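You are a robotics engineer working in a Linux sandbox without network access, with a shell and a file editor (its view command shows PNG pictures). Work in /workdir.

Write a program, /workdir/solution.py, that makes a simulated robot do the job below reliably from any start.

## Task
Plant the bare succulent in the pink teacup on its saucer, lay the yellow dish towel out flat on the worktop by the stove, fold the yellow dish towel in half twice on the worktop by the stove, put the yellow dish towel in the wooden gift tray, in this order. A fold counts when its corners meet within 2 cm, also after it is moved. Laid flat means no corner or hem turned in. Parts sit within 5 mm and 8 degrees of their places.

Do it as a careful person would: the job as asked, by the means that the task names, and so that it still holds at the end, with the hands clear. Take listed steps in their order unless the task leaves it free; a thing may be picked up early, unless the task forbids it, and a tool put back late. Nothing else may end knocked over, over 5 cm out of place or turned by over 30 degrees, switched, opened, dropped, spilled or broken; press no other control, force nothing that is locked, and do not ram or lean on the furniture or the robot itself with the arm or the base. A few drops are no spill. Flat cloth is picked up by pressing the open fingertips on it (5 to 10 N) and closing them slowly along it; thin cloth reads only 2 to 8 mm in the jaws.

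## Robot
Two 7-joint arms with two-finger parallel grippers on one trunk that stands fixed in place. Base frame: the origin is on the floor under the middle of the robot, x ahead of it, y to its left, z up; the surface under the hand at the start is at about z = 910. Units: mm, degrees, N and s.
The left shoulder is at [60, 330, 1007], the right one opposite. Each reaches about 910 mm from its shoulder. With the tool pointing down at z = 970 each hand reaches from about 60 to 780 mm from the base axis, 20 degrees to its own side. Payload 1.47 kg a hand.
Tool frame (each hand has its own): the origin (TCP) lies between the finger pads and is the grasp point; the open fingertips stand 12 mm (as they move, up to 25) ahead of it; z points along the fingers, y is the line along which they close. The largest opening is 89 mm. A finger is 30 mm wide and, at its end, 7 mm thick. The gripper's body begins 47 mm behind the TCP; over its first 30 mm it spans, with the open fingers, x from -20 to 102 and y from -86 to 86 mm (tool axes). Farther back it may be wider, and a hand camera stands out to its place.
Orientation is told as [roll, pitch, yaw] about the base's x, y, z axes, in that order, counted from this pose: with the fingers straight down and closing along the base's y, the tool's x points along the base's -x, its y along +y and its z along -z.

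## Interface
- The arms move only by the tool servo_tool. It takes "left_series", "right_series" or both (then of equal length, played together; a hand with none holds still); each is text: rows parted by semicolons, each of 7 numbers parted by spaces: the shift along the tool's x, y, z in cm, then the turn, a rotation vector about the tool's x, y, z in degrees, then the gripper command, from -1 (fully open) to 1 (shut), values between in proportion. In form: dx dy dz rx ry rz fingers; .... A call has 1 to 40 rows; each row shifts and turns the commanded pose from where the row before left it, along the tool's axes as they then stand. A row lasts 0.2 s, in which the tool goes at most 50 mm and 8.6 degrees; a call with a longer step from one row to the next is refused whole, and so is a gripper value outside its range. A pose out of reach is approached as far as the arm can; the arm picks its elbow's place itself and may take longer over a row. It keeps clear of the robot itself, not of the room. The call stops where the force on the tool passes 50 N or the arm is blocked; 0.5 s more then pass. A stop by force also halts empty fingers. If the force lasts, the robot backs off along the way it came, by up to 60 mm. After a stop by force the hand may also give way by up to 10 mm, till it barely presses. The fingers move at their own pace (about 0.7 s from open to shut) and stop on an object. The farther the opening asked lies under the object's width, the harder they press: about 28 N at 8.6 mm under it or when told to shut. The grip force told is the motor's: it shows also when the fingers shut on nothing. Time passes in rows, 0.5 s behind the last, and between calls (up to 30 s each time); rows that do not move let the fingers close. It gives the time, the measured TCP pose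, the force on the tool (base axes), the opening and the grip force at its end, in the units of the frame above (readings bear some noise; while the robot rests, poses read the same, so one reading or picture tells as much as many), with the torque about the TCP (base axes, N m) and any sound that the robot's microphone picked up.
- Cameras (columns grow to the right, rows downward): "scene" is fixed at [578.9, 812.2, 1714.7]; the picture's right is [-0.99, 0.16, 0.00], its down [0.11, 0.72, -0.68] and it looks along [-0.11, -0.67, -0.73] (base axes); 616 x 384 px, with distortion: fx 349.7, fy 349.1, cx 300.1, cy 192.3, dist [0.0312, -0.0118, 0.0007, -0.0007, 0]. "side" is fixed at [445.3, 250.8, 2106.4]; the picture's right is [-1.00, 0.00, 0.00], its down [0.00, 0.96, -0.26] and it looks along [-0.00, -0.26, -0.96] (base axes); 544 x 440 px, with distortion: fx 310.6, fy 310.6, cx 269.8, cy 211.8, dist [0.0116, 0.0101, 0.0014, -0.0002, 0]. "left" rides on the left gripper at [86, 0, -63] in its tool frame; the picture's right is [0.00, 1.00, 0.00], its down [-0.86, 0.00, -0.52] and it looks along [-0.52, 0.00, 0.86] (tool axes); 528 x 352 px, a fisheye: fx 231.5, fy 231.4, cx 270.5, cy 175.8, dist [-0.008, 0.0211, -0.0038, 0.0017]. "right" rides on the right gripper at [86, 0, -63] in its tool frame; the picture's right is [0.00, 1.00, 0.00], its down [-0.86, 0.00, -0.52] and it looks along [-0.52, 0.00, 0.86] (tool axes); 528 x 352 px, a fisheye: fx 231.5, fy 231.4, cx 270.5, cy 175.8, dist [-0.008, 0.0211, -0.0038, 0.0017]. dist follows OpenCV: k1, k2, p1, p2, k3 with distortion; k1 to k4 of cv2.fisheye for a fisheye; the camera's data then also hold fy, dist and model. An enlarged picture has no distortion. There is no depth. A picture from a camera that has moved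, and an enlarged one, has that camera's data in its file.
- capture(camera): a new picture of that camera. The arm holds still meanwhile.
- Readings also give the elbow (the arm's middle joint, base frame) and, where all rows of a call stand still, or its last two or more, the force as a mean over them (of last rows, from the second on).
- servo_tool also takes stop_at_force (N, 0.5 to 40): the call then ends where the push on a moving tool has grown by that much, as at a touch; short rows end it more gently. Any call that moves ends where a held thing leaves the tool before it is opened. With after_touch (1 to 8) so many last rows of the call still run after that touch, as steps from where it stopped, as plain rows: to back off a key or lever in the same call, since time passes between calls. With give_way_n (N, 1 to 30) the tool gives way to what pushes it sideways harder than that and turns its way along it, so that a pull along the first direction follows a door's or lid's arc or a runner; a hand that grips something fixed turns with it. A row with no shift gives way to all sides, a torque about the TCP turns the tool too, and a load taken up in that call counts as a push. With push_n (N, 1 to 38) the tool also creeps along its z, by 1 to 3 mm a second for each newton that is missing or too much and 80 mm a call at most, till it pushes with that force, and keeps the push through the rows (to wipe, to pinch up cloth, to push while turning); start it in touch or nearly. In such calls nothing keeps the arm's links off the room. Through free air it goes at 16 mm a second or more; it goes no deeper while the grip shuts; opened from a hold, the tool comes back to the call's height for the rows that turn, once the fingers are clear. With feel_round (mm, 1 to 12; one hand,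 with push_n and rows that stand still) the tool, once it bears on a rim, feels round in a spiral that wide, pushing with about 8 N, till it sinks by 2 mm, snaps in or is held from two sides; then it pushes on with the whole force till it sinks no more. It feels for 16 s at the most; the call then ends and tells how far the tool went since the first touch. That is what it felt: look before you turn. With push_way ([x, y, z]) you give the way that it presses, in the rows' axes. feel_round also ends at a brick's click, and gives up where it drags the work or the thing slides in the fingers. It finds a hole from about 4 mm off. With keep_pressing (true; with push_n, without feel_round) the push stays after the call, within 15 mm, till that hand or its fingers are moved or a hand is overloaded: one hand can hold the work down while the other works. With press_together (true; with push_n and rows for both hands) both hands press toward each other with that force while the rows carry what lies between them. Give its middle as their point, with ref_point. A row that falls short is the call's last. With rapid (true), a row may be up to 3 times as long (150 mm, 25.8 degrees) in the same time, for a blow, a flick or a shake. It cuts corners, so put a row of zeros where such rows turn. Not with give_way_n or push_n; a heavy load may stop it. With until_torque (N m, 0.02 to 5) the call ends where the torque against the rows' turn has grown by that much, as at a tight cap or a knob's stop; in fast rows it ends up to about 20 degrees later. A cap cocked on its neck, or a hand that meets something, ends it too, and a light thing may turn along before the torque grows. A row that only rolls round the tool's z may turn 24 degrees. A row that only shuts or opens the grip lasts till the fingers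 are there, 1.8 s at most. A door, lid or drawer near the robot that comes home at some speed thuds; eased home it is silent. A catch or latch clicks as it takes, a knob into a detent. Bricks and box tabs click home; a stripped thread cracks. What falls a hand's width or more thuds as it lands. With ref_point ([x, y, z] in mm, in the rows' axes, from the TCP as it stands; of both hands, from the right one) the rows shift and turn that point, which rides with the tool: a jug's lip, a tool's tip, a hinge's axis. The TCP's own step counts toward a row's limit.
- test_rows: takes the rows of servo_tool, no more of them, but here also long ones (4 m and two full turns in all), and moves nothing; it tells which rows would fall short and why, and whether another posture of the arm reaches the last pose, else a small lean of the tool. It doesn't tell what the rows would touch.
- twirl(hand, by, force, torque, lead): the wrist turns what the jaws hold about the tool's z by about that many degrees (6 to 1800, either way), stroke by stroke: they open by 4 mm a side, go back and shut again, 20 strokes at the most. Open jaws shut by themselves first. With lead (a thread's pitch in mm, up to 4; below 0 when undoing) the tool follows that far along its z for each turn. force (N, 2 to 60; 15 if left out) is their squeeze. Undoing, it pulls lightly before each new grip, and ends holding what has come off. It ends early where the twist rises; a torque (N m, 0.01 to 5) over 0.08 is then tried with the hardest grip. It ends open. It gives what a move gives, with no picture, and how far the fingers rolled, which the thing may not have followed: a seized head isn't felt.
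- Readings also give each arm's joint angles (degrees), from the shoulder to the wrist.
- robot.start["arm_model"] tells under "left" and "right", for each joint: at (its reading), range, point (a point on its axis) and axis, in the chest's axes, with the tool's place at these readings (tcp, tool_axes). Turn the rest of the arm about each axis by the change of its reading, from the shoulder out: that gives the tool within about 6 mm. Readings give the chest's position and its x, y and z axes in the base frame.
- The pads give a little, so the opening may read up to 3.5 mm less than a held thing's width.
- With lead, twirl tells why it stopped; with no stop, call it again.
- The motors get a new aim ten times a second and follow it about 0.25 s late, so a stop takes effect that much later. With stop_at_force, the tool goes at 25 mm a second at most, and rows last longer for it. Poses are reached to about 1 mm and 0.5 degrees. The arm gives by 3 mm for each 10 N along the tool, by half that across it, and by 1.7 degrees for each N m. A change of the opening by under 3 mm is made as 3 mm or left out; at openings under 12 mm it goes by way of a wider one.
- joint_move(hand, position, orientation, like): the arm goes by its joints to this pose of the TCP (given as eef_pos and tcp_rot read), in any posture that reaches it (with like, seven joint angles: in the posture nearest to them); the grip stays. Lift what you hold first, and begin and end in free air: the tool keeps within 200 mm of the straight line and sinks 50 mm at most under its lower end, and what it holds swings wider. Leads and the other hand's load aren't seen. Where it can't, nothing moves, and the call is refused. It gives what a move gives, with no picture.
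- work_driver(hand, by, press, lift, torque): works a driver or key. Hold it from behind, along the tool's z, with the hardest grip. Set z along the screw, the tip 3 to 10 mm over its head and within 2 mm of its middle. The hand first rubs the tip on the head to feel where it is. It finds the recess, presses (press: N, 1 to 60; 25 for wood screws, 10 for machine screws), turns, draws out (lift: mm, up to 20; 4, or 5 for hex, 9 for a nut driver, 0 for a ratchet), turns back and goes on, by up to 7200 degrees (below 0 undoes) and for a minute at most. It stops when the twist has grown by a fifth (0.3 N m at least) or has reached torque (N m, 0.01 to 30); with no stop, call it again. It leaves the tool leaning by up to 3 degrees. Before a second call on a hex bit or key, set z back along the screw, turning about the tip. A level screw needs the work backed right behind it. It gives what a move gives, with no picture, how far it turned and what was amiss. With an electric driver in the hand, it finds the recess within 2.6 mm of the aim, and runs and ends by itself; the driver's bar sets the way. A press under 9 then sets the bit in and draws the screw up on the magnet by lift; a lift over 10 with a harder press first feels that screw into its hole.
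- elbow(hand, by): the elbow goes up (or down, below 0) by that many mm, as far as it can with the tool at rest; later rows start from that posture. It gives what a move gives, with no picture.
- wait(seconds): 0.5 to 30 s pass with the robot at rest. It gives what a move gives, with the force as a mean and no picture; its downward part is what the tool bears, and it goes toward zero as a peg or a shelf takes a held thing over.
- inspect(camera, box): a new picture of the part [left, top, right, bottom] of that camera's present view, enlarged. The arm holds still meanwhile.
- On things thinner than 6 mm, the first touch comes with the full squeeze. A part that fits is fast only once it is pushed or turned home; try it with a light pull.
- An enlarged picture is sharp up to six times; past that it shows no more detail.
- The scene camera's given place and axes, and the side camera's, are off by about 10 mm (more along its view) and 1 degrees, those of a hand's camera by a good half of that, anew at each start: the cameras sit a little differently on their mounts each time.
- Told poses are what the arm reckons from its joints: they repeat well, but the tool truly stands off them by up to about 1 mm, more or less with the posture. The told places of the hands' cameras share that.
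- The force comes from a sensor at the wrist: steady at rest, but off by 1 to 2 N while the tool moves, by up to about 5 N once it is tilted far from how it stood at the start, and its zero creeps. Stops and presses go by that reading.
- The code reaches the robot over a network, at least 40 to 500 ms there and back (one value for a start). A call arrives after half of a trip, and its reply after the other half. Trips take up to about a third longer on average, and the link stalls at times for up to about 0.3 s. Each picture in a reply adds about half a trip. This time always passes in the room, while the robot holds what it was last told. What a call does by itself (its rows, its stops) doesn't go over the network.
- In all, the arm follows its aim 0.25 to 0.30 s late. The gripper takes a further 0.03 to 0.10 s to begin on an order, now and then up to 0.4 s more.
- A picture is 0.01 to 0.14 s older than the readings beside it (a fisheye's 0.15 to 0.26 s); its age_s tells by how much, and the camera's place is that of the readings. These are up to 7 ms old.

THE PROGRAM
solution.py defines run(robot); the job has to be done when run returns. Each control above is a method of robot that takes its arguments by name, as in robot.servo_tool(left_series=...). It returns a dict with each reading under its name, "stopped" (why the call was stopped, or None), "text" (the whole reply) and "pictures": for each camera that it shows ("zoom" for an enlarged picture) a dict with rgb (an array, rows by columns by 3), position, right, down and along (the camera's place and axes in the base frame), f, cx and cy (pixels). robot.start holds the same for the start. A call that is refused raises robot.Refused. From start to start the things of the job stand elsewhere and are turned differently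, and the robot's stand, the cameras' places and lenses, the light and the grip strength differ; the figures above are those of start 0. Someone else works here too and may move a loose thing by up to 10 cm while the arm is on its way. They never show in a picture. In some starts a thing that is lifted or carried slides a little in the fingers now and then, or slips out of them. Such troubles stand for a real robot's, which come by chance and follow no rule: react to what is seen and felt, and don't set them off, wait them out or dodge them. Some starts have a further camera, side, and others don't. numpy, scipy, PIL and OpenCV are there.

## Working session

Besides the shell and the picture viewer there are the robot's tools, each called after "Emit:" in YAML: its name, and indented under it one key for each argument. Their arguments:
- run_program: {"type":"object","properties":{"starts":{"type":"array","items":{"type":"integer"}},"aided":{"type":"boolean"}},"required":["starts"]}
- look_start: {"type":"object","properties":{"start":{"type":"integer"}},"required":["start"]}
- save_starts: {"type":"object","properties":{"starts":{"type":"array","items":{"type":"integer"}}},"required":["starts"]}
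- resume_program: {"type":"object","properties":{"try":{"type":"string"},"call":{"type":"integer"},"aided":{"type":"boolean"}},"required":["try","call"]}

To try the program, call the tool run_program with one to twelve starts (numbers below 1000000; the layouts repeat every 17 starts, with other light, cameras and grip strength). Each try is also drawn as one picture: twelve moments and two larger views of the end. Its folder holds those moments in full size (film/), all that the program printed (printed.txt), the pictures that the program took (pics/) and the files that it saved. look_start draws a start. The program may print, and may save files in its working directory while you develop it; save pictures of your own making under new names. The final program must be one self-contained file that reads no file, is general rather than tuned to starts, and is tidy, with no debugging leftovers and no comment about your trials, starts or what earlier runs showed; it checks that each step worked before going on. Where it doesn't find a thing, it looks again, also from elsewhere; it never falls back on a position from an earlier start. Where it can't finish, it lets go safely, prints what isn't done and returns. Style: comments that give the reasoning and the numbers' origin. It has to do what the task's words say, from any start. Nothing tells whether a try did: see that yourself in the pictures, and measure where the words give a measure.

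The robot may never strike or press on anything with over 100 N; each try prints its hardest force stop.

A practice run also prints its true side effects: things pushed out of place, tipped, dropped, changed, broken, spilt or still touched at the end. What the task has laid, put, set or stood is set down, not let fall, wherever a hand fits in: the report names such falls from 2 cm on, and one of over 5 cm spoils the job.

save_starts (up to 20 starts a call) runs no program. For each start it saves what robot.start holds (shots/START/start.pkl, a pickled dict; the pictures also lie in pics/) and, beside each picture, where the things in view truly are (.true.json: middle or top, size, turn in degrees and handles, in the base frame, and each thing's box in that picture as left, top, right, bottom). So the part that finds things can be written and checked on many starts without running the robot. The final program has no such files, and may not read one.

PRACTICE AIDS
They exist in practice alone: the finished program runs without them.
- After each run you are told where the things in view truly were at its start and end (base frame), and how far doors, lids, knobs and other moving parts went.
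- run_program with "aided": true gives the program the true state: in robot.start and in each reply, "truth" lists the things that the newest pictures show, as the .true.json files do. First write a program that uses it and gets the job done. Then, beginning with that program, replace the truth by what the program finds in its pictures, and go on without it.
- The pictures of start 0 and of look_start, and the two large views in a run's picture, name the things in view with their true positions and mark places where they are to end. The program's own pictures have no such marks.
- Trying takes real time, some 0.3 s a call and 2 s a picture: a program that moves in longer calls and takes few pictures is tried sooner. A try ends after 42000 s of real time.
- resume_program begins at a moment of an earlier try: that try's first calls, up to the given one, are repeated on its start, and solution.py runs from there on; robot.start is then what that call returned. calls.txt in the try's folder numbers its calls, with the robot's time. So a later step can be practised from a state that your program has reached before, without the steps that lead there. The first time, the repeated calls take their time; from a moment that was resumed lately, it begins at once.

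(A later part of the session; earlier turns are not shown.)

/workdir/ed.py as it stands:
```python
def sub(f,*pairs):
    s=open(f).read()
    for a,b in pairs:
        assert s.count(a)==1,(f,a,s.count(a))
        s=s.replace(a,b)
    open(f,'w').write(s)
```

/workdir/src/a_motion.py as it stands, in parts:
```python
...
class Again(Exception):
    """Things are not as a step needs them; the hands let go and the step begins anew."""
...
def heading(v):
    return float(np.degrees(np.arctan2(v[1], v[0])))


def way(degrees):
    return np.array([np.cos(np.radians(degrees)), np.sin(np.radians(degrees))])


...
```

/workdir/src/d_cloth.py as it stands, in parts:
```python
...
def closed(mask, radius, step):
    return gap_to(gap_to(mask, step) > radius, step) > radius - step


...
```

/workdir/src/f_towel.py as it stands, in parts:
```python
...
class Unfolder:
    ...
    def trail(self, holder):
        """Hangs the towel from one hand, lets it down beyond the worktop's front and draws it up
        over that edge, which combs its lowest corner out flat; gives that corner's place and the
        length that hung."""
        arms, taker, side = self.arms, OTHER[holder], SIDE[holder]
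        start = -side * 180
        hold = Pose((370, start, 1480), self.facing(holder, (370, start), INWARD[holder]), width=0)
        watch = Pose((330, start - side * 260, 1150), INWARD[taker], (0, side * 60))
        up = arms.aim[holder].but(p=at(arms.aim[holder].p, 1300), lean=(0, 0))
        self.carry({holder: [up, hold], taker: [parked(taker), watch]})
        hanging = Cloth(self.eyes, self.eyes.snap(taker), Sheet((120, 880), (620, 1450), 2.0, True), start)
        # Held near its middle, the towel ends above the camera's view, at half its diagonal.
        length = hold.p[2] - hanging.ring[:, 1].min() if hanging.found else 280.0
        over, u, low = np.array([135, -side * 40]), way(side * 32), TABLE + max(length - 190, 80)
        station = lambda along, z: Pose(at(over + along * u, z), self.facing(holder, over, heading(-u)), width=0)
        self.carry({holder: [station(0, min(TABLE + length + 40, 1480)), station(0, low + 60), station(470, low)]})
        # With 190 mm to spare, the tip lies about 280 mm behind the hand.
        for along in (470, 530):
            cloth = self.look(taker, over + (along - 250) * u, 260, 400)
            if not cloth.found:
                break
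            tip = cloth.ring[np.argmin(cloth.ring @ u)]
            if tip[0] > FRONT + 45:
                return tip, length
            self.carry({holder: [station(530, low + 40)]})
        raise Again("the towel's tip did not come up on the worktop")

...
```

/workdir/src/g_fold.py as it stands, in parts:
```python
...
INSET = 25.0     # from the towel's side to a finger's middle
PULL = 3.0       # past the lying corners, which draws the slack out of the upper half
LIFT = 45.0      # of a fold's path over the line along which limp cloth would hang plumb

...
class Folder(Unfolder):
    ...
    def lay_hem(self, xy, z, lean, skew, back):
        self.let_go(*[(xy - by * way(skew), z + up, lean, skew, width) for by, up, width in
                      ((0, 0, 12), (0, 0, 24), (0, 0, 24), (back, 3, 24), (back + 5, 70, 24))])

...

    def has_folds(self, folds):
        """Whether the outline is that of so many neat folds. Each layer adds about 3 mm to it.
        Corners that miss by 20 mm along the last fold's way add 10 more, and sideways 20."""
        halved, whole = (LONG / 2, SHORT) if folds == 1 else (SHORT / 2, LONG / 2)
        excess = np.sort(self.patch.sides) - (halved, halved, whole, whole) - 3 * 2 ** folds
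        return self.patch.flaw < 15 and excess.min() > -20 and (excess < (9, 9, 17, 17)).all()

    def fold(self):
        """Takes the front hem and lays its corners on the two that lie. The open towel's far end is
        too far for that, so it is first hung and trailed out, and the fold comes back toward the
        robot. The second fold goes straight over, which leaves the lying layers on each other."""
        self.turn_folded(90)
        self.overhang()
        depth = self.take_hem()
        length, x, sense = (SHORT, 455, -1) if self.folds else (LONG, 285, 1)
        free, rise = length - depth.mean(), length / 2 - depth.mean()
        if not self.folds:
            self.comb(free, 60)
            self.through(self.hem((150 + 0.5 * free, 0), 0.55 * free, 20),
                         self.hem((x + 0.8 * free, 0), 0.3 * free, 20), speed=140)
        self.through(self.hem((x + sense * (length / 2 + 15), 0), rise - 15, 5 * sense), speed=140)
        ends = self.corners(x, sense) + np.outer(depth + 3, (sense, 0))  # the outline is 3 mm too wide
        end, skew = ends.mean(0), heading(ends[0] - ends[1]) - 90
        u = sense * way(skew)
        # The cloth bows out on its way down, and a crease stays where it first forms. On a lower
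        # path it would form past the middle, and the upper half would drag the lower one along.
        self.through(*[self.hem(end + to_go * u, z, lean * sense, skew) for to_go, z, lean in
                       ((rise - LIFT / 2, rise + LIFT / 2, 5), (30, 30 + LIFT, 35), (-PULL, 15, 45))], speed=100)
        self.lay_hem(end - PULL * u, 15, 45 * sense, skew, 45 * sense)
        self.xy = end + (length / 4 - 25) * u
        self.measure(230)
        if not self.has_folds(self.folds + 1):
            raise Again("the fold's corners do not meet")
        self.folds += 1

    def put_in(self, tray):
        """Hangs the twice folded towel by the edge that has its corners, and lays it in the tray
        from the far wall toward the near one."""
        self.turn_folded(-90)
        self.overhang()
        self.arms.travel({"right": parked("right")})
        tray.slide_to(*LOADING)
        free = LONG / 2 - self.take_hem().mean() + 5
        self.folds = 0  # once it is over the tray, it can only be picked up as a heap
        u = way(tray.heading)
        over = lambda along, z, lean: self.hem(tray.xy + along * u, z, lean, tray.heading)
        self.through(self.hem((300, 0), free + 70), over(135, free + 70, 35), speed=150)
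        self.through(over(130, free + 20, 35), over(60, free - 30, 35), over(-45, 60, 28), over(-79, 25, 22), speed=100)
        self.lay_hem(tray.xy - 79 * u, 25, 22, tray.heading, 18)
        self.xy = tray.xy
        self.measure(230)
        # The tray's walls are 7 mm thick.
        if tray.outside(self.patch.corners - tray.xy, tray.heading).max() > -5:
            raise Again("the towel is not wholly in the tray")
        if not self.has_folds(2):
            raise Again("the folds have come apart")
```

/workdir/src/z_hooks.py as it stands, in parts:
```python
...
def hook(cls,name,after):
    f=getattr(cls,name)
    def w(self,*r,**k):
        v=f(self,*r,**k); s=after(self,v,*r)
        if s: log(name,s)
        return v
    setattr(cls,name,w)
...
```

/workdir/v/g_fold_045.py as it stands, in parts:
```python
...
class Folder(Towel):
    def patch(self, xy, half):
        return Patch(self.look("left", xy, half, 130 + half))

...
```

```bash
cd /workdir && cat src/h_plant.py src/i_tray.py src/j_main.py
```

```text
WELL = 5.0       # the height of the saucer's well, on which the cup stands
BEDDED = 17.0    # the height of the succulent's foot when it sits in the cup on the saucer
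CLEAR_Y = -290   # from here on to the right the saucer is out of the towel's way


class Planter:
    """The right hand's work: the cup on its saucer, and the succulent in the cup.

    A grip is a pair of angles: the yaw counted from the way the arm points, which keeps the
    wrist alike from place to place, and the lean toward that yaw.
    """

    hand = "right"

    def __init__(self, arms, eyes, views):
        self.arms, self.eyes = arms, eyes
        self.saucer = Thing("saucer", pink, 18, 56.5)
        self.cup = Thing("teacup", pink, 52, 27)
        self.plant = Thing("succulent", leaf, 52, 21)
        others = clutter(eyes, views)
        for thing in (self.saucer, self.cup, self.plant):
            find(eyes, thing, views)
            others &= thing.outside(WORKTOP.xy - thing.xy, 0) > 22
        self.room = gap_to(others, WORKTOP.step)
        self.goal, self.cup_grip = self.saucer.xy, (180, 0)

    def pose(self, xy, height, grip, width):
        """Leaning fingers stand back a little, so that their pads still meet the thing's middle."""
        yaw = heading(xy - SHOULDER[self.hand]) + grip[0]
        return Pose(at(xy - grip[1] / 6 * way(yaw), TABLE + height), yaw, grip[1] * way(yaw), width)

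    def clearance(self, xy, moved):
        """The free radius round these places; the thing that is to be moved does not count."""
        free = WORKTOP.read(self.room, xy)
        for thing, radius in ((self.cup, 45), (self.plant, 26)):  # with handle and leaf tips
            if thing is not moved and thing.foot == TABLE:
                free = np.minimum(free, np.linalg.norm(xy - thing.xy, axis=-1) - radius)
        return free

    def choose_grip(self, thing, goal, height, width, awkward=lambda yaw: 0.0):
        """The grip that keeps the hand clearest of the wall and of other things, both at the
        thing and at its goal, and within reach over both."""
        finger, link = width / 2 + 10, width / 2 + 42
        hull = np.array([(x, side * y, z) for x, y, z in (
            (-15, finger, 20), (15, finger, 20), (-20, link, -47), (20, link, -47), (60, 30, -47),
            (102, 25, -47), (-40, 40, -150), (40, 40, -150)) for side in (1, -1)])

        def cost(grip):
            poses = [self.pose(xy, height, grip, width) for xy in (thing.xy, goal)]
            points = np.array([pose.p + hull @ pose.axes.T for pose in poses])
            # Behind the fingers the hand has to pass over the cup, which is 52 mm high.
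            hard = (np.maximum(points[..., 0] - (WALL - 15), 0).max()
                    + np.maximum(TABLE + 58 - points[:, 4:, 2], 0).max()
                    + max(max(stretch(self.hand, pose.shifted(80 * UP)) for pose in poses) - 635, 0))
            soft = np.maximum(25 - self.clearance(points[..., :2], thing), 0).sum() + awkward(poses[0].yaw)
            return 100 * hard + soft + 0.7 * abs(grip[1]) + 0.05 * abs(grip[0] - 180)

        return min(((turn, lean) for turn in range(9, 352, 9) for lean in range(-45, 26, 5)), key=cost)

    def glance(self, thing):
        """Checks from right over the thing that nobody has moved it while the hand came; True if
        it has been, and its place is then noted anew. So slanting a view is good to 12 mm only."""
        before = thing.xy
        view = self.eyes.snap(self.hand, lowest=0.5)  # the thing shows between the fingers
        if not thing.spot(self.eyes, [view], Sheet.around(before, 170, 1.0)):
            raise Again(f"the {thing.name} is not where it was")
        if dist(thing.xy, before) < 16:
            thing.xy = before
        return thing.xy is not before

    def holding(self):
        """The jaws are never asked to shut on these things, so they push only on one of them."""
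        return self.arms.now[self.hand + "_grip_force"] > 5 and self.arms.aim[self.hand].width > 0

    def move(self, *poses, **options):
        held = self.holding()
        arrived = self.arms.move({self.hand: list(poses)}, **options)
        if held and not self.holding():
            raise Again("what the hand carried slipped out")
        if not arrived:
            raise Again(self.arms.now["stopped"] or "a pose was out of reach")

    def let_go(self):
        """Sets down what the hand holds, and withdraws."""
        if self.holding():
            self.arms.touch(self.hand, self.arms.place(self.hand)[2] - TABLE - 30, 2.0)
        self.withdraw()

    def withdraw(self):
        """Opens just clear of what stands between the fingers, and rises."""
        arms, hand = self.arms, self.hand
        pose = arms.aim[hand].but(width=max(arms.opening(hand) + 16 * self.holding(), arms.aim[hand].width))
        arms.move({hand: [pose] * 3 + [raised(hand, pose.but(p=at(pose.p, CRUISE)))]}, speed=120)

    def look_at(self, thing, height=240):
        """Finds the thing anew from straight above; gives the close view of it."""
        for _ in range(3):
            guess, target = thing.xy, at(thing.xy, TABLE + 40)
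            self.arms.travel({self.hand: vantage(self.hand, target, 180, height)})
            view = self.eyes.close_up(self.hand, target, 110)
            if not thing.spot(self.eyes, [view], Sheet.around(guess, 130, 1.0)):
                self.arms.travel({self.hand: vantage(self.hand, target, 180, 400)})
                find(self.eyes, thing, [self.eyes.snap(self.hand)])
            elif dist(thing.xy, guess) < 25:
                return view
        raise Again(f"the {thing.name} could not be seen clearly")

    def saucer_clear(self):
        """Chooses the saucer's place out of the towel's way, to the right and if it can toward
        the wall, and tells whether it stands there."""
        saucer = self.saucer
        self.look_at(saucer)
        places = np.vstack([saucer.xy, Sheet((380, -450), (680, -150), 10).xy.reshape(-1, 2)])
        far = np.linalg.norm(places - saucer.xy, axis=1)
        paths = saucer.xy + np.linspace(0, 1, 30)[:, None, None] * (places - saucer.xy)
        room = self.clearance(paths, saucer).min(0)
        cost = 3 * np.maximum(places[:, 1] - CLEAR_Y, 0) + 0.5 * np.maximum(560 - places[:, 0], 0) + 0.2 * far
        # A slide has to be worth it, and to pass the other things by more than the saucer's radius.
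        self.goal = places[np.argmin(cost + 35 * (far > 0) + 1e4 * (room < min(70, room[0] - 2)))]
        return dist(self.goal, saucer.xy) == 0

    def slide_saucer(self):
        """Slides the empty saucer by a fingertip in its well."""
        arms, hand, saucer = self.arms, self.hand, self.saucer
        grip = self.choose_grip(saucer, self.goal, 30, 0)
        arms.travel({hand: self.pose(saucer.xy, 110, grip, 0)})
        if self.glance(saucer):
            raise Again("the saucer has been moved")
        self.move(self.pose(saucer.xy, 45, grip, 0))
        arms.touch(hand, 25)
        arms.move({hand: self.pose(self.goal, arms.aim[hand].p[2] - TABLE, grip, 0)}, speed=80, push_n=4)
        arms.move({hand: arms.aim[hand].shifted(80 * UP)})
        saucer.xy = self.goal

    def handle(self, view):
        """The heading of the cup's handle: the pink that lies outside the cup's body."""
        sheet = Sheet.around(self.cup.xy, 50, 1.0)
        layer = self.cup.layer(self.eyes, [view], sheet, TABLE + 36)
        headings = np.arange(0, 360, 5.0)
        spokes = self.cup.xy + np.arange(36, 44)[:, None, None] * way(headings).T
        return headings[ndimage.gaussian_filter1d(sheet.read(layer, spokes).mean(0), 2, mode="wrap").argmax()]

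    def reach(self, thing, grip, height, width):
        """Brings the open jaws down round the thing, with a stop at the first touch."""
        pose = lambda xy, over: self.pose(xy, thing.foot - TABLE + height + over, grip, width)
        self.arms.travel({self.hand: pose(thing.xy, 65)})
        if thing.foot == TABLE and self.glance(thing):
            raise Again(f"the {thing.name} has been moved")
        self.move(pose(thing.xy, 50))
        self.move(pose(thing.xy, 0), stop_at_force=2.5)

    def bring(self, thing, grip, clear, seat, play):
        """Carries the held thing over the saucer, its foot at the height clear, and lowers it.
        If it lands more than play above its seat it is on an edge, and is tried a little aside."""
        arms, hand, saucer = self.arms, self.hand, self.saucer
        held = arms.aim[hand]
        above = held.p[2] - thing.foot
        level = lambda xy, foot: self.pose(xy, above + foot, grip, held.width)
        self.move(level(thing.xy, 78), level(saucer.xy, 78), speed=130)
        if self.glance(saucer):
            self.move(level(saucer.xy, 78), speed=130)
            saucer.spot(self.eyes, [self.eyes.snap(hand, lowest=0.5)], Sheet.around(saucer.xy, 100, 1.0))
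        xy = saucer.xy
        landings = []
        for offset in [np.zeros(2)] + [(2 + play) * way(degrees) for degrees in (0, 180, 60, 240, 120, 300)] + [None]:
            last, xy = xy, min(landings, key=lambda landing: landing[0])[1] if offset is None else saucer.xy + offset
            self.move(level(last, clear), level(xy, clear), speed=100)
            arms.touch(hand, clear, 2.0, 20)
            foot = arms.place(hand)[2] - TABLE - above
            landings.append((round(foot / play), xy))
            if foot < seat + play:
                break
        self.withdraw()

    def cup_seated(self):
        """Whether the cup's dark mouth, 24 mm in radius, shows over the saucer's middle."""
        view, cup = self.look_at(self.saucer), self.cup
        sheet = Sheet.around(self.saucer.xy, 60, 0.5)
        light = self.eyes.tones(view, sheet, TABLE + WELL + cup.height)[0]
        contrast, xy, _ = Thing("mouth", None, cup.height, 24).fit(np.median(light) - light, sheet, [0])
        cup.foot = TABLE
        if contrast > 0.12 and dist(xy, self.saucer.xy) < 25:
            cup.xy, cup.foot = xy, TABLE + WELL
        return dist(cup.xy, self.saucer.xy) < 3 and cup.foot > TABLE

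    def put_cup(self):
        arms, hand, cup = self.arms, self.hand, self.cup
        if cup.foot == TABLE:
            handle = self.handle(self.look_at(cup))
            # The fingers pass the handle if they close at least 55 degrees from it.
            self.cup_grip = self.choose_grip(cup, self.saucer.xy, 38, 80,
                                             lambda yaw: 10 * max(abs(wrap(2 * (yaw - handle))) - 70, 0))
        self.reach(cup, self.cup_grip, 38, 80)
        arms.move({hand: arms.aim[hand].but(width=45)}, least_rows=4)
        if not (self.holding() and arms.opening(hand) < 58):
            raise Again("the teacup is not in the jaws")
        self.bring(cup, self.cup_grip, 22, WELL, 1.5)

    def planted(self, within=3.7):
        """Whether the rosette shows over the saucer's middle; the view is good to about 1 mm."""
        view, plant = self.look_at(self.saucer), self.plant
        last, plant.foot = plant.xy, TABLE + BEDDED
        if not (plant.spot(self.eyes, [view], Sheet.around(self.saucer.xy, 60, 1.0))
                and dist(plant.xy, self.saucer.xy) < 20):
            plant.xy, plant.foot = last, TABLE
        return dist(plant.xy, self.saucer.xy) < within and plant.foot > TABLE

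    def put_plant(self):
        arms, hand, plant = self.arms, self.hand, self.plant
        if plant.foot == TABLE:
            self.look_at(plant)
        grip = self.choose_grip(plant, self.saucer.xy, 70, 66)
        self.reach(plant, grip, 70, 66)
        # Closing in the smallest steps, the jaws stop at the lightest grip that they can give.
        for width in range(52, 36, -3):
            arms.move({hand: arms.aim[hand].but(width=width)}, least_rows=2)
            if self.holding():
                return self.bring(plant, grip, 66, BEDDED, 5.0)
        raise Again("the succulent is not in the jaws")

    def make_room(self):
        persist(self.slide_saucer, self.let_go, self.saucer_clear)

    def run(self):
        persist(self.put_cup, self.let_go, self.cup_seated)
        persist(self.put_plant, self.let_go, self.planted)


LOADING = np.array([470.0, 225.0]), 0.0  # the tray's place and heading at which both hands reach in


class Tray(Thing):
    """The gift tray. The left hand slides it by the middle of its right wall."""

    def __init__(self, arms, eyes, views):
        super().__init__("gift tray", wood, 40, (160, 125))
        self.arms, self.eyes = arms, eyes
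        find(eyes, self, views)
        self.look()
        self.home = self.xy, self.heading

    def look(self):
        for _ in range(3):
            guess = self.xy
            self.arms.travel({"left": vantage("left", at(guess, TABLE + 40), INWARD["left"], 430)})
            if not self.spot(self.eyes, [self.eyes.snap("left")], Sheet.around(guess, 330, 2.0)):
                find(self.eyes, self)
            if dist(self.xy, guess) < 40:
                break

    def on_rim(self, xy, degrees, height, width):
        """The fingertips at this height on both sides of the right wall, which is 7 mm thick."""
        return Pose(at(xy + 121 * way(degrees - 90), TABLE + height + tips_ahead(width)), 180 + degrees, width=width)

    def slide_to(self, xy, degrees):
        arms = self.arms

        def there():
            self.look()
            return dist(self.xy, xy) < 12 and abs(self.heading - degrees) < 5

        def slide():
            here = lambda height, width: self.on_rim(self.xy, self.heading, height, width)
            if not (arms.travel({"left": here(52, 36)}) and arms.move({"left": here(22, 36)}, stop_at_force=4)):
                raise Again("the fingers did not get over the tray's wall")
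            arms.move({"left": [here(22, width) for width in (18, 0, 0)]})
            if not 4 < arms.opening("left") < 14:
                raise Again("the tray's wall is not in the jaws")
            arms.move({"left": self.on_rim(xy, degrees, 22, 0)}, speed=100)
            self.xy = arms.place("left")[:2] + 121 * way(arms.aim["left"].yaw - 90)
            let_go()

        def let_go():
            pose = arms.aim["left"].but(width=26)
            arms.move({"left": [pose] * 3 + [pose.shifted(70 * UP)]}, speed=120)

        persist(slide, let_go, there, tries=4)

    def make_room(self, lane):
        """The towel needs the worktop up to half its length from its lane, and the left hand,
        which lays down the end of its diagonal, up to y = 350 in front of x = 420."""
        self.look()
        edge = lane + LONG / 2
        needed = np.array([(x, y) for x in range(200, 801, 20) for y in np.linspace(edge, 350 if x < 421 else edge, 8)])
        if self.outside(needed - self.xy, self.heading).min() < 0:
            self.slide_to(np.array([635.0, max(edge + 140, self.home[0][1])]), 0.0)


STEPS = ("plant the succulent in the teacup on its saucer", "lay the towel out flat",
         "fold the towel in half twice", "put the towel in the gift tray",
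         "slide the gift tray back to its place")


class Job:
    """The steps in their order, with a note of those that have been seen to hold."""

    def __init__(self, robot):
        self.arms = Arms(robot)
        self.eyes = Eyes(self.arms)
        self.towel = Folder(self.arms, self.eyes)
        self.planter = self.tray = None
        self.done = dict.fromkeys(STEPS, False)

    def plant(self):
        views = self.eyes.survey()
        self.arms.travel({"left": parked("left")})
        self.planter = Planter(self.arms, self.eyes, views)
        self.planter.make_room()
        self.planter.run()
        self.done[STEPS[0]] = True
        self.arms.travel({"right": parked("right")})
        self.tray = Tray(self.arms, self.eyes, views)
        # The hand's body passes over the tray's rim, but not over the succulent.
        self.towel.others = {self.tray: 45, self.planter.plant: 120}
        self.towel.lane = np.clip(self.planter.saucer.xy[1] + 65 + LONG / 2, -40, 10)

    def pack(self):
        """The towel's steps. After a mishap they go on from the folds that it still has."""
        towel = self.towel
        self.tray.make_room(towel.lane)
        if towel.folds:
            towel.measure()
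        if not (towel.folds and towel.has_folds(towel.folds)):
            towel.folds, self.done[STEPS[2]] = 0, False
            towel.lay_flat()
            self.done[STEPS[1]] = True
        while towel.folds < 2:
            towel.fold()
        self.done[STEPS[2]] = True
        towel.put_in(self.tray)
        self.done[STEPS[3]] = True

    def tray_back(self):
        self.tray.slide_to(*self.tray.home)
        self.done[STEPS[4]] = True

    def check_plant(self):
        """Someone may have touched it meanwhile. Within the task's 5 mm and the view's error it
        is left alone."""
        self.arms.travel({"left": parked("left")})
        if not self.planter.planted(6.0):
            self.done[STEPS[0]] = False
            self.planter.run()
            self.done[STEPS[0]] = True


def run(robot):
    job = Job(robot)

    def attempt(step):
        """Does a step, and lets go if it cannot be finished."""
        try:
            return step() or True
        except (Again, Failed, robot.Refused) as trouble:
            print("Stopped:", trouble)
            with suppress(robot.Refused):
                if job.planter and job.planter.holding():
                    job.planter.let_go()
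                job.towel.put_down()
            return False

    if attempt(job.plant):
        attempt(lambda: persist(job.pack, job.towel.put_down, tries=6))
        attempt(job.tray_back)
        attempt(job.check_plant)
        attempt(job.towel.put_down)
    missing = [step for step in STEPS if not job.done[step]]
    print("Not done: " + "; ".join(missing) if missing else "The job is done.")
```

```bash
cd /workdir && cat src/z_hooks.py mk.sh lib.py t20.py t22.py src/e34.py; diff src/d_cloth.py bak/d_cloth053.py
```

```text
# ---- development hooks
import time, pickle, sys, traceback, os
from PIL import Image
np.set_printoptions(precision=1, suppress=True, linewidth=200)
class Cap(BaseException): pass
CAP=[860]; TRUTH={}; NCALL=[0]; G={}; KEEP=[]; LOGF=open('log.txt','w'); T0=time.time(); BRIEF=[]
def log(*a):
    print(f"#{NCALL[0]} t{G['a'].now['clock']:.0f}",*a,file=LOGF,flush=True)
def brief(s): BRIEF.append(s); log('>>',s)
_call=Arms.call
def _dcall(self,name,**k):
    if self.now['clock']>CAP[0]: raise Cap()
    r=_call(self,name,**k); NCALL[0]+=1
    if name=='joint_move': log('JM',k['hand'],G.get('j',{}).get(k['hand']),'>',r[k['hand']+'_joint angles'],'off',np.array(r[k['hand']+'_eef_pos'])-k['position'])
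    if 'left_joint angles' in r: G['j']={h:r[h+'_joint angles'] for h in HANDS}
    for th in r.get('truth',[]) or []: TRUTH[th['name']]=th
    st=r.get('stopped')
    if st and ('stop_at_force' not in k or 'left the tool' in st): log('STOP',sys._getframe(2).f_code.co_name,st[:150])
    snd=[l for l in r['text'].split('\n') if 'sound' in l.lower() or 'thud' in l.lower()]
    if snd: log('SOUND',snd[0][:100])
    return r
Arms.call=_dcall
_ainit=Arms.__init__
def _dinit(self,robot):
    _ainit(self,robot); G['a']=self
    for th in robot.start.get('truth',[]) or []: TRUTH[th['name']]=th
Arms.__init__=_dinit
_move=Arms.move
def _dmove(self,goals,*r,**k):
    ok=_move(self,goals,*r,**k)
    if not ok and not self.now['stopped']:
        g={h:(v[-1] if isinstance(v,list) else v) for h,v in goals.items()}
        log('SHORT',[f.name for f in traceback.extract_stack()[-6:-1]],{h:(v.p,round(v.yaw),v.lean,'at',self.place(h),round(self.aim[h].yaw),self.now[h+'_joint angles']) for h,v in g.items()}); BRIEF.append('short!')
    return ok
Arms.move=_dmove
_einit=Eyes.__init__
def _deinit(self,arms): _einit(self,arms); G['e']=self
Eyes.__init__=_deinit
def corners():
    t=TRUTH.get('yellow dish towel'); return None if t is None else np.array(t['own_corners'])
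def towel_truth():
    C=corners()
    if C is None: return ''
    t=TRUTH['yellow dish towel']
    return 'T '+' '.join(','.join(str(int(v)) for v in c-[0,0,910]) for c in C)+f" open {t['lies_open']} top {int(t['top_z']-910)} d "+' '.join(str(int(dist(C[i],C[j]))) for i,j in((0,1),(1,2),(2,3),(3,0),(0,2),(1,3)))
_cinit=Cloth.__init__
def _dcloth(self,eyes,view,sheet,level=TABLE+2):
    _cinit(self,eyes,view,sheet,level)
    f=sys._getframe(1)
    while f.f_code.co_name in('look','overview','measure','<genexpr>','<listcomp>','corners','w'): f=f.f_back
    tag=f.f_code.co_name.replace('take_','')+('U' if sheet.upright else '')
    rgb,_=view.lay_out(sheet,level); im=np.ascontiguousarray(rgb.copy()); im[~self.seen]//=3
    px=lambda p: tuple(int(round(v)) for v in ((np.array(p[:2])-sheet.low)/sheet.step)[::-1])
    for p in self.ring[::3]: cv2.circle(im,px(p),0,(255,0,0),-1)
    for t in self.tips():
        for h in t.hems: cv2.line(im,px(t.xy),px(t.xy+25*way(h)),(0,0,255),1)
    if corners() is not None:
        for i,p in enumerate(corners()):
            if sheet.upright: p=[p[0],p[2]]
            cv2.circle(im,px(p),4,(0,255,255),1); cv2.putText(im,str(i),px(np.array(p[:2])+[0,8]),0,.5,(0,255,255))
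    Image.fromarray(np.rot90(im) if sheet.upright else im).save(f'c{NCALL[0]:04d}_{tag}.jpg',quality=88)
    KEEP.append((f'{NCALL[0]}{tag}',view.hand,view.picture,sheet.low,sheet.shape,sheet.step,dict(TRUTH),sheet.upright,level))
Cloth.__init__=_dcloth
def hook(cls,name,after):
    f=getattr(cls,name)
    def w(self,*r,**k):
        v=f(self,*r,**k); s=after(self,v,*r)
        if s: log(name,s)
        return v
    setattr(cls,name,w)
NAMES={'saucer':'small pink saucer','teacup':'pink teacup','succulent':'bare succulent','gift tray':'tray'}
def true_xy(name):
    t=TRUTH.get(NAMES.get(name))
    if t is None: return None
    c=np.array((t.get('centre') or t.get('top'))[:2])
    return c-9*way(t['yaw']) if name=='teacup' else c
hook(Thing,'spot',lambda s,v,*r:f"{s.name} {s.score:.2f} {s.xy} "+(f"err {s.xy-true_xy(s.name)}" if v and true_xy(s.name) is not None else str(v)))
hook(Planter,'choose_grip',lambda s,v,th,goal,*r:f"{th.name} {v} to {goal}")
hook(Arms,'touch',lambda s,v,h,*r:f"{s.place(h)} {v} {s.force(h)}" if sys._getframe(2).f_code.co_name in('bring','let_go') else '')
_bring=Planter.bring
def bring(self,th,*r):
    log('grip',self.arms.opening('right'),self.arms.now['right_grip_force'],self.arms.aim['right'].width); return _bring(self,th,*r)
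Planter.bring=bring
hook(Planter,'cup_seated',lambda s,v:f"{v} {s.cup.xy-s.saucer.xy} {s.cup.foot}")
def _planted(s,v,*r):
    if v: brief('planted'+(' %.1f %.1f tilt %d %d'%(dist(true_xy('teacup'),true_xy('saucer')),dist(true_xy('teacup'),true_xy('succulent')),TRUTH['pink teacup']['tilt'],TRUTH['bare succulent']['tilt']) if TRUTH else ''))
    return f"{v} {s.plant.xy-s.saucer.xy}"
hook(Planter,'planted',_planted)
hook(Unfolder,'pinch',lambda s,v,h,p:f"{h} {p.xy} y{s.arms.aim[h].yaw:.0f} w{p.width:.0f}>{s.arms.opening(h)} {v}")
hook(Unfolder,'take_tip',lambda s,v,*r:f"angle {v.angle:.0f}" if v else 'none')
hook(Unfolder,'trail',lambda s,v,*r:f"{v[0]} length {v[1]:.0f} "+towel_truth())
hook(Unfolder,'tauten',lambda s,v,*r:brief(f"s{v:.0f}"))
hook(Cloth,'weave',lambda s,v,xy,r:f"{np.array(xy)} {v:.0f}")
hook(Folder,'measure',lambda s,v,*r:f"{v.sides} hems {[int(dist(*h)) for h in v.hems]} X{int(v.crosswise)} sl{v.slant:.0f} flaw {v.flaw:.1f} area {s.cloth.area/LONG/SHORT:.2f} "+towel_truth())
hook(Folder,'is_flat',lambda s,v:brief(f"{'FLAT' if v else 'no'}:{s.patch.flaw:.0f}"+(f"/{TRUTH['yellow dish towel']['lies_open']}" if TRUTH else '')) if s.cloth.area>.6*LONG*SHORT else '')
hook(Folder,'corners',lambda s,v,*r:f"{v.ravel()} "+towel_truth())
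def _hem(s,v):
    if TRUTH: s.arms.call('capture',camera='left')
    return f"depth {v} span {s.span:.0f} w {[s.arms.opening(h) for h in HANDS]} F {[s.arms.force(h) for h in HANDS]} "+towel_truth()
hook(Folder,'take_hem',_hem)
def gaps():
    C=corners()
    if C is None: return ''
    return '/'.join(str(int(dist(C[i],C[j]))) for i,j in((1,2),(3,0),(0,1),(2,3),(0,2),(1,3)) if dist(C[i],C[j])<120)
hook(Folder,'has_folds',lambda s,v,n:brief(f"f{n}{'ok' if v else 'BAD'}({np.sort(s.patch.sides)[1]:.0f},{s.patch.sides.max():.0f},{s.patch.flaw:.0f})[{gaps()}]"))
hook(Folder,'press_corners',lambda s,v:brief('PRESS') if v else '')
hook(Folder,'put_in',lambda s,v,*r:brief('in'))
hook(Folder,'turn_folded',lambda s,v,L:gaps())
hook(Folder,'turn_open',lambda s,v,L:brief(f'TURN{L}'))
hook(Folder,'lay_again',lambda s,v:brief('relay'+'X'*int(s.patch.crosswise)))
_ginit=Again.__init__
def _dagain(self,*r):
    _ginit(self,*r); brief('AGAIN('+sys._getframe(2).f_code.co_name+':'+str(r[0])[:45]+')')
Again.__init__=_dagain
def wrapped(main):
    def run(robot):
        try: main(robot)
        except Cap: BRIEF.append('CAP')
        except Exception: traceback.print_exc(file=sys.stdout)
        if 'e' in G: pickle.dump((KEEP,G['e'].mount,G['e'].cast),open('views.pkl','wb'))
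        print(' '.join(BRIEF),f"end[{gaps()}] t{G['a'].now['clock']:.0f} rt{time.time()-T0:.0f}")
    return run
run=wrapped(run)
def resumed(robot,cal):
    a=Arms(robot); e=Eyes(a); e.mount,e.cast=cal; return a,e,Folder(a,e)
cat src/[a-j]_*.py src/z_hooks.py "$@" > solution.py && python3 -c "import ast;ast.parse(open('solution.py').read())"
import glob,pickle,time
import numpy as np
from PIL import Image
DEBUG=True
for _f in sorted(glob.glob('/workdir/src/[a-j]_*.py')): exec(compile(open(_f).read(),_f,'exec'))
np.set_printoptions(precision=2, suppress=True, linewidth=200)
def load_views(d):
    K,mount,cast=pickle.load(open(d+'/views.pkl','rb'))
    e=Eyes(None); e.mount,e.cast=mount,cast
    out=[]
    for tag,h,pic,low,shape,step,T,*r in K:
        out.append((tag,View(h,pic,mount[h]),Sheet(low,low+(np.array(shape)-1)*step,step,*r[:1]),T,*r[1:]))
    return e,out
def tile(ims,cols,w,name='v/m.png'):
    ims=[cv2.resize(np.ascontiguousarray(i),(w,w),interpolation=cv2.INTER_AREA if i.shape[0]>w else cv2.INTER_LINEAR) for i in ims]
    ims=[i if i.ndim==3 else np.dstack([i]*3) for i in ims]
    ims+= [ims[0]*0]*(-len(ims)%cols)
    Image.fromarray(np.vstack([np.hstack(ims[i:i+cols]) for i in range(0,len(ims),cols)])).save(name)
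def draw(c,view,tag='',T=None,marks=()):
    rgb,_=view.lay_out(c.sheet, c.level); im=np.ascontiguousarray(rgb.copy()); im[~c.seen]//=3
    f=lambda p: tuple(int(round(v)) for v in ((np.array(p[:2])-c.sheet.low)/c.sheet.step)[::-1])
    k=max(1,im.shape[0]//300)
    if len(c.ring): cv2.polylines(im,[np.array([f(p) for p in c.ring])],True,(255,0,0),k)
    for t in c.tips():
        for h in t.hems: cv2.line(im,f(t.xy),f(t.xy+25*way(h)),(0,0,255),k+1)
    if T and 'yellow dish towel' in T:
        for p in T['yellow dish towel']['own_corners']: cv2.circle(im,f(p),3*k,(0,255,255),k)
    for m in marks: cv2.circle(im,f(m),3*k,(255,0,255),-1)
    cv2.putText(im,tag,(3,14*k),0,.45*k,(0,255,0),k)
    return im
import json,os
def load_pic(f):
    p=json.load(open(f[:-3]+'json')); p['rgb']=np.array(Image.open(f).convert('RGB')); return p
class FakeArms:
    def __init__(s,pics): s.pics=pics
    def move(s,*a,**k): return True
    def call(s,name,**k):
        if name=='capture': return {'pictures':{k['camera']:s.pics[k['camera']].pop(0)}}
def load_survey(d):
    c=d+'/svy.pkl'
    pics={h:[load_pic(f) for f in sorted(glob.glob(f'{d}/pics/*_{h}.png'))[1:4]] for h in HANDS}
    if os.path.exists(c):
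        e=Eyes(None); e.mount,e.cast=pickle.load(open(c,'rb'))
        V=[View(h,pics[h][i],e.mount[h]) for i in range(3) for h in HANDS]
    else:
        e=Eyes(FakeArms(pics)); V=e.survey(); pickle.dump((e.mount,e.cast),open(c,'wb'))
    n=int(d.split('start')[1])%17
    T={}
    for f in glob.glob(f'shots/{n}/pics/*.true.json')+glob.glob(f'shots/{n}/*.true.json'):
        j=json.load(open(f))
        for t in (j if isinstance(j,list) else j['things']): T[t['name']]=t
    return e,V,T
from lib import *
import sys
from multiprocessing import Pool
def one(d):
    e,V=load_views(d); out=[]
    for tag,view,sheet,T,*r in V:
        t=T.get('yellow dish towel')
        if not t: continue
        C=np.array(t['own_corners'],float)
        if 'is_flat' in tag and t['lies_open']>=.99:
            p=Patch(Cloth(e,view,sheet))
            if p.crosswise: continue
            tr=np.sort([dist(C[i,:2],C[(i+1)%4,:2]) for i in range(4)])
            out.append(('flat',d,tag,np.sort(p.sides)-tr,p.flaw))
        elif any(k in tag for k in('fold','put_in')):
            c=Cloth(e,view,sheet); p=Patch(c)
            out.append((('in' if 'put_in' in tag else 'f2' if c.area<.4*LONG*SHORT else 'f1'),d,tag,np.sort(p.sides),p.flaw))
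        elif tag.endswith('corner'):
            guess=sheet.low+100; hand=view.hand
            if '053' in d and 440<guess[0]<470: sense=-1
            else: sense=1
            f=Folder.__new__(Folder); f.eyes=e; e.close_up=lambda *a:view
            c=f.corner(hand,guess,sense)
            near=[q for q in C if dist(q[:2],c)<40]
            if near:
                q=np.array(near)[:,:2]*(sense,-SIDE[hand]); err=q.min(0)-c*(sense,-SIDE[hand])
                out.append(('hem' if guess[0]<200 else 'near' if sense>0 else 'far',d,tag,err,0))
    return out
if __name__=='__main__':
    R=sum(Pool(8).map(one,sorted(glob.glob('runs/05[13]_*'))),[])
    for k in('flat','f1','f2','in','hem','near','far'):
        r=[x for x in R if x[0]==k]; A=np.array([x[3] for x in r]); F=np.array([x[4] for x in r]); med=np.median(A,0)
        print(k,len(r),'med',med,'sd',A.std(0),'min',A.min(0),'max',A.max(0),'flaw med %.0f max %.0f'%(np.median(F),F.max()))
        print('    ',[(x[1][5:8]+'_'+x[1][14:],x[2][:3],*np.round(x[3]-med).astype(int).tolist(),int(x[4])) for x in r if np.abs(x[3]-med).max()>(7 if len(med)>2 else 5) or x[4]>11][:9])
from lib import *
# views where old and new masks differ most
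ns=dict(globals()); exec(open('bak/d_cloth053.py').read(),ns); Old=ns['Cloth']
R=[]
for d in sorted(glob.glob('runs/053_*')):
    e,V=load_views(d)
    for tag,view,sheet,T,*r in V:
        if len(r) and sheet.upright: a,b=Old(e,view,sheet,r[0]),Cloth(e,view,sheet,r[0])
        else: a,b=Old(e,view,sheet),Cloth(e,view,sheet)
        if a.found and b.found:
            D=cdist(a.ring,b.ring); R.append((max(D.min(0).max(),D.min(1).max()),d,tag,a.ring,b,view))
            R=sorted(R,key=lambda r:-r[0])[:12]
ims=[]
for h,d,tag,ring,b,view in R:
    im=draw(b,view,f'{d[14:]} {tag} {h:.0f}')
    for p in ring[::2]: cv2.circle(im,tuple(int(v) for v in ((p-b.sheet.low)/b.sheet.step)[::-1]),1,(0,255,0),-1)
    ims.append(im)
tile(ims,6,266)
CAP[0]=800
_fl=Folder.flatten; FORCED=[]
def flatten(self):
    t=true_xy('gift tray') if 'HOME' not in G else G['HOME']
    if not FORCED and any(dist(t,p)<15 for p in ((616,328),(577,432))) and self.whole_hems()[0] and not self.patch.crosswise:
        FORCED.append(1); self.relaid=3
    _fl(self)
Folder.flatten=flatten
_ti=Tray.__init__
def ti(self,*r): _ti(self,*r); G['HOME']=self.home[0]
Tray.__init__=ti
12,15d11
< def opened(mask, radius, step):
<     return ~closed(~mask, radius, step)
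< 
< 
51,53c47,48
<         # wood has 0.25 and 0.13. Red is the first to be overexposed, and then tells nothing.
<         washed = light > np.log(225)
<         checks = self.seen & (yellow - 2 * red > 0.3) & (yellow > 0.45) & ((red > -0.15) | washed)
---
>         # wood has 0.25 and 0.13.
>         checks = self.seen & (yellow - 2 * red > 0.3) & (yellow > 0.45) & (red > -0.15)
55d49
<         away = gap_to(checks, step)
60,63c54,55
<         shade = np.maximum(shade, np.sum(light * checks) / max(checks.sum(), 1) - 0.15)
<         glaring = shade > np.log(205)
<         bands = (light > shade - np.where(glaring, 0.12, 0.3)) & (yellow - 3 * red > 0.03)
<         bands &= (yellow + red > -0.13) | washed & glaring
---
>         bright = light > np.maximum(shade, np.sum(light * checks) / max(checks.sum(), 1) - 0.15) - 0.3
>         bands = bright & (yellow - 3 * red > 0.03) & (yellow + red > -0.13)
65,68c57,59
<         body = closed(checks | bands & (yellow > 0.15) & (away < 16), 9, step)
<         bands &= (sheet.xy[..., 0] > FRONT + 20) & (away < 22)
<         # The marble's white veins are narrower than a band with the checks behind it.
<         body |= opened(ndimage.binary_fill_holes(closed(body | bands, 1.5, step)), 7, step)
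---
>         tinted = checks | bands & (yellow > 0.15) & (gap_to(checks, step) < 16)
>         bands &= sheet.xy[..., 0] > FRONT + 20
>         body = bands & (gap_to(checks, step) < 24) | closed(tinted, 9, step)
```

```bash
cd /workdir && cat ed.py && python3 - <<'E'
from ed import sub
sub('src/d_cloth.py',("closed(body | bands, 1.5, step)","closed(body | bands, 1.5 * step, step)"))
E
time python3 t22.py; time python3 t20.py
```

```text
def sub(f,*pairs):
    s=open(f).read()
    for a,b in pairs:
        assert s.count(a)==1,(f,a,s.count(a))
        s=s.replace(a,b)
    open(f,'w').write(s)
flat 19 med [3.61 6.13 3.76 3.66] sd [2.17 2.1  2.55 2.18] min [-0.13  2.14  0.66 -1.42] max [ 8.23 10.45 12.18  7.52] flaw med 6 max 10
     [('053_1', '199', 0, 1, 8, 1, 8)]
f1 29 med [230.15 231.47 320.64 322.34] sd [1.62 1.48 1.78 1.63] min [225.61 229.77 315.95 318.48] max [232.44 237.12 324.31 324.76] flaw med 5 max 8
     []
f2 28 med [162.42 165.41 230.68 236.01] sd [3.55 2.46 1.89 2.84] min [154.86 157.79 227.38 231.14] max [168.   168.68 234.23 242.62] flaw med 7 max 10
     [('053_16', '322', -8, 1, -2, -4, 5), ('053_6', '261', -7, -5, -1, -2, 6), ('053_6', '269', -7, -8, -3, -5, 6)]
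in 16 med [168.18 172.06 236.16 238.31] sd [2.24 2.05 1.61 4.8 ] min [161.07 166.93 234.38 235.34] max [170.67 174.35 240.27 256.86] flaw med 6 max 12
     [('053_16', '357', -7, -1, 4, 19, 11)]
hem 131 med [2.03 0.51] sd [1.94 7.66] min [ -4.19 -10.58] max [ 8.   39.39] flaw med 0 max 0
     [('051_0', '234', 0, 38, 0), ('051_0', '267', 5, 36, 0), ('051_0', '300', 6, 38, 0), ('051_10', '268', -2, -6, 0), ('051_14', '340', -1, -7, 0), ('051_7', '350', -1, -5, 0), ('051_8', '206', 0, 39, 0), ('053_10', '172', -2, 6, 0), ('053_12', '170', 0, 14, 0)]
near 43 med [2.97 0.97] sd [1.74 1.95] min [-1.   -4.02] max [7.   4.04] flaw med 0 max 0
     []
far 11 med [2.87 0.13] sd [2.63 1.55] min [-4.   -2.81] max [7.13 1.99] flaw med 0 max 0
     [('053_4', '296', -7, 2, 0)]
real	1m36.775s
user	1m32.781s
sys	0m3.836s

real	0m21.010s
user	0m32.960s
sys	0m4.131s
```

View /workdir/v/m.png

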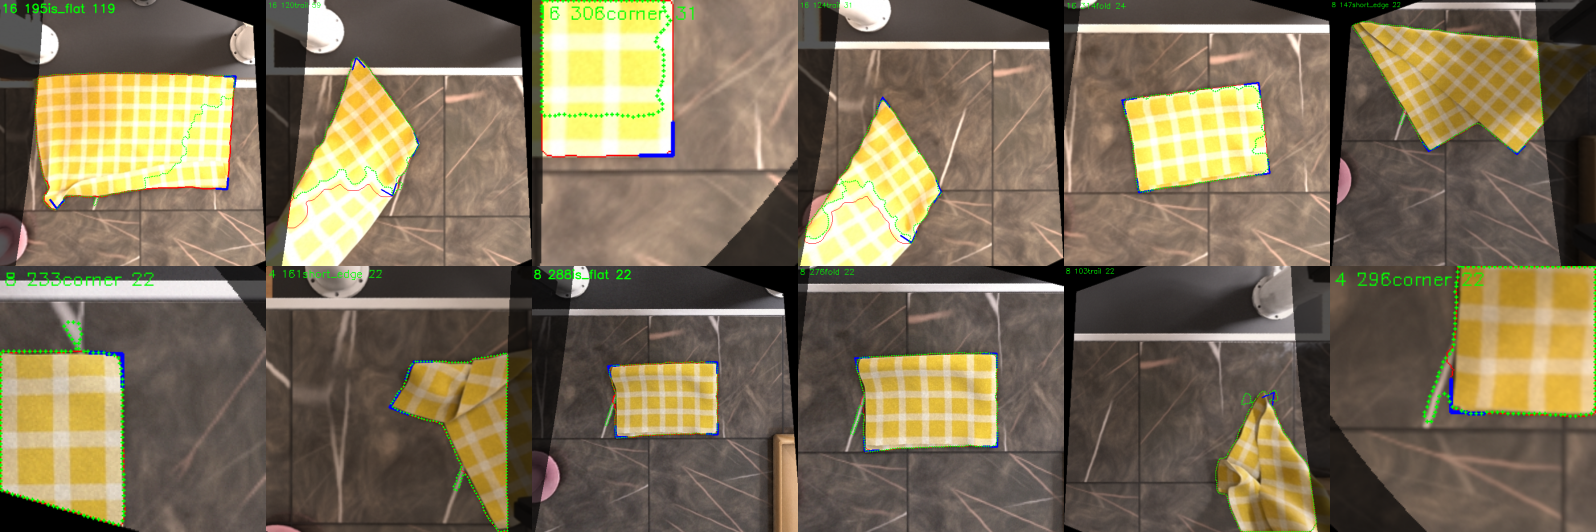

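```bash
cd /workdir && python3 - <<'E'
from ed import sub
sub('src/f_towel.py',("np.array([135, -side * 40]), way(side * 32)","np.array([135, -side * 110]), way(side * 25)"))
sub('src/g_fold.py',
("PULL = 3.0       # past the lying corners, which draws the slack out of the upper half\n","STAGGER = 4.5    # of the first fold's layers, which the outer one loses round the second fold\n"),
("        end, skew = ends.mean(0), heading(ends[0] - ends[1]) - 90\n","        end, skew = ends.mean(0) - (0, 0 if self.folds else STAGGER), heading(ends[0] - ends[1]) - 90\n"),
("(-PULL, 15, 45)","(0, 15, 45)"),
("self.lay_hem(end - PULL * u, 15,","self.lay_hem(end, 15,"),
("    def has_folds(self, folds):","    def has_folds(self, folds, slack=0.0):"),
("        return self.patch.flaw < 15 and excess.min() > -20 and (excess < (9, 9, 17, 17)).all()","        return self.patch.flaw < 16 + slack and excess.min() > -22 and (excess - slack < (10, 10, 18, 18)).all()"),
("        if not self.has_folds(2):\n            raise Again(\"the folds have come apart\")","        if not self.has_folds(2, slack=10):  # against the light wood the outline is less sure\n            raise Again(\"the folds have come apart\")"))
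sub('src/z_hooks.py',("hook(Folder,'has_folds',lambda s,v,n:","hook(Folder,'has_folds',lambda s,v,n,*r:"))
E
cat runs/053_start0/log.txt | cut -c1-200 | head -60; ls runs/053_start0 runs/053_start0/pics | head -80; sed -n 55,85p runs/053_start0/calls.txt | cut -c1-150
```

```text
#13 t25 spot saucer 0.78 [ 423. -154.] err [0. 1.]
#13 t25 spot teacup 0.61 [ 630. -253.] err [-0.1 -0.8]
#13 t25 spot succulent 0.94 [ 705. -349.] err [1. 0.]
#16 t29 spot saucer 0.82 [ 421. -154.] err [-2.  1.]
#16 t29 choose_grip saucer (153, 0) to [ 560. -360.]
#18 t31 spot saucer 0.79 [ 421. -155.] err [-2.  0.]
#25 t41 spot saucer 0.84 [ 560. -360.] err [-2.  0.]
#28 t42 spot saucer 0.83 [ 560. -360.] err [-2.  0.]
#28 t42 cup_seated False [ 70. 107.] 910.0
#31 t45 spot teacup 0.76 [ 628. -253.] err [-2.1 -0.8]
#31 t45 choose_grip teacup (270, 0) to [ 560. -360.]
#33 t50 spot teacup 0.58 [ 629. -252.] err [-1.1  0.2]
#36 t56 grip 53.6 27.5 45.0
#38 t58 spot saucer 0.65 [ 560. -359.] err [-2.  1.]
#40 t62 touch [ 560.6 -359.9  953.2] True [-0.1  0.   0.1]
#44 t68 spot saucer 0.83 [ 560. -360.] err [-2.  0.]
#44 t68 cup_seated True [-2.   0.5] 915.0
#47 t70 spot saucer 0.84 [ 560. -360.] err [-2.  0.]
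#47 t70 spot succulent 0.00 [ 705. -349.] False
#47 t70 planted False [145.  11.]
#50 t72 spot succulent 0.65 [ 702. -350.] err [-2. -1.]
#50 t72 choose_grip succulent (180, -5) to [ 560. -360.]
#52 t74 spot succulent 0.64 [ 701. -349.] err [-3.  0.]
#58 t85 grip 47.2 17.4 43.0
#59 t86 STOP _dmove stopped in row 6 (right hand): the held thing left the tool; the commanded pose is now the measured one
#59 t86 >> AGAIN(bring:what the hand carried slipped out)
#63 t90 spot saucer 0.82 [ 560. -360.] err [-2.  0.]
#63 t90 spot succulent 0.00 [ 702. -350.] False
#63 t90 planted False [142.  10.]
#66 t92 spot succulent 0.44 [ 775. -374.] err [ 0. -1.]
#69 t95 spot succulent 0.43 [ 780. -375.] err [ 5. -2.]
#69 t95 choose_grip succulent (351, 20) to [ 560. -360.]
#71 t102 spot succulent 0.42 [ 768. -370.] err [-7.  3.]
#79 t114 >> AGAIN(persist:the succulent is not in the jaws)
#84 t123 spot saucer 0.84 [ 560. -360.] err [-2.  0.]
#84 t123 spot succulent 0.00 [ 780. -375.] False
#84 t123 planted False [220. -15.]
#87 t125 spot succulent 0.44 [ 782. -376.] err [ 7. -3.]
#87 t125 choose_grip succulent (9, 20) to [ 560. -360.]
#90 t132 spot succulent 0.41 [ 765. -374.] err [-10.  -1.]
#90 t132 >> AGAIN(put_plant:the succulent has been moved)
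#94 t140 spot saucer 0.83 [ 560. -360.] err [-2.  0.]
#94 t140 spot succulent 0.00 [ 765. -374.] False
#94 t140 planted False [205. -14.]
#97 t143 spot succulent 0.43 [ 780. -375.] err [ 5. -2.]
#97 t143 choose_grip succulent (351, 20) to [ 560. -360.]
#99 t149 spot succulent 0.43 [ 768. -371.] err [-7.  2.]
#107 t161 >> AGAIN(persist:the succulent is not in the jaws)
#112 t171 spot saucer 0.84 [ 560. -360.] err [-2.  0.]
#112 t171 spot succulent 0.00 [ 780. -375.] False
#112 t171 planted False [220. -15.]
#115 t174 spot succulent 0.44 [ 781. -375.] err [ 6. -2.]
#115 t174 choose_grip succulent (9, 20) to [ 560. -360.]
#118 t182 spot succulent 0.41 [ 763. -375.] err [-12.  -2.]
#118 t182 >> AGAIN(put_plant:the succulent has been moved)
#122 t189 spot saucer 0.84 [ 560. -360.] err [-2.  0.]
#122 t189 spot succulent 0.00 [ 763. -375.] False
#122 t189 planted False [203. -15.]
#125 t192 spot succulent 0.43 [ 780. -375.] err [ 5. -2.]
#125 t192 choose_grip succulent (351, 20) to [ 560. -360.]
runs/053_start0:
calls.txt
film
film.png
log.txt
pics
printed.txt
solution.py
views.pkl

runs/053_start0/pics:
000_left.json
000_left.png
000_right.json
000_right.png
000_scene.json
000_scene.png
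000_side.json
000_side.png
004_left.json
004_left.png
005_right.json
005_right.png
009_left.json
009_left.png
010_right.json
010_right.png
013_left.json
013_left.png
014_right.json
014_right.png
019_right.json
019_right.png
020_zoom.json
020_zoom.png
023_right.json
023_right.png
030_right.json
030_right.png
031_zoom.json
031_zoom.png
033_right.json
033_right.png
034_zoom.json
034_zoom.png
037_right.json
037_right.png
038_zoom.json
038_zoom.png
041_right.json
041_right.png
047_right.json
047_right.png
054_right.json
054_right.png
055_zoom.json
055_zoom.png
057_right.json
057_right.png
058_zoom.json
058_zoom.png
060_right.json
060_right.png
061_zoom.json
061_zoom.png
064_right.json
064_right.png
076_right.json
076_right.png
077_zoom.json
077_zoom.png
080_right.json
080_right.png
081_zoom.json
081_zoom.png
083_right.json
083_right.png
084_zoom.json
084_zoom.png
087_right.json
55 80.3 s servo_tool
56 81.9 s servo_tool
57 83.5 s servo_tool
58 84.8 s servo_tool
59 86.3 s servo_tool
60 88.0 s servo_tool
61 90.5 s servo_tool
62 90.6 s capture
63 90.8 s inspect
64 92.4 s servo_tool
65 92.5 s capture
66 92.8 s inspect
67 94.7 s servo_tool
68 94.9 s capture
69 95.1 s inspect
70 101.5 s servo_tool
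71 101.6 s capture
72 102.8 s servo_tool
73 105.4 s servo_tool
74 106.7 s servo_tool
75 108.3 s servo_tool
76 109.9 s servo_tool
77 111.5 s servo_tool
78 113.1 s servo_tool
79 114.4 s servo_tool
80 116.8 s servo_tool
81 121.9 s servo_tool
82 122.8 s servo_tool
83 123.0 s capture
84 123.2 s inspect
85 125.0 s servo_tool
```

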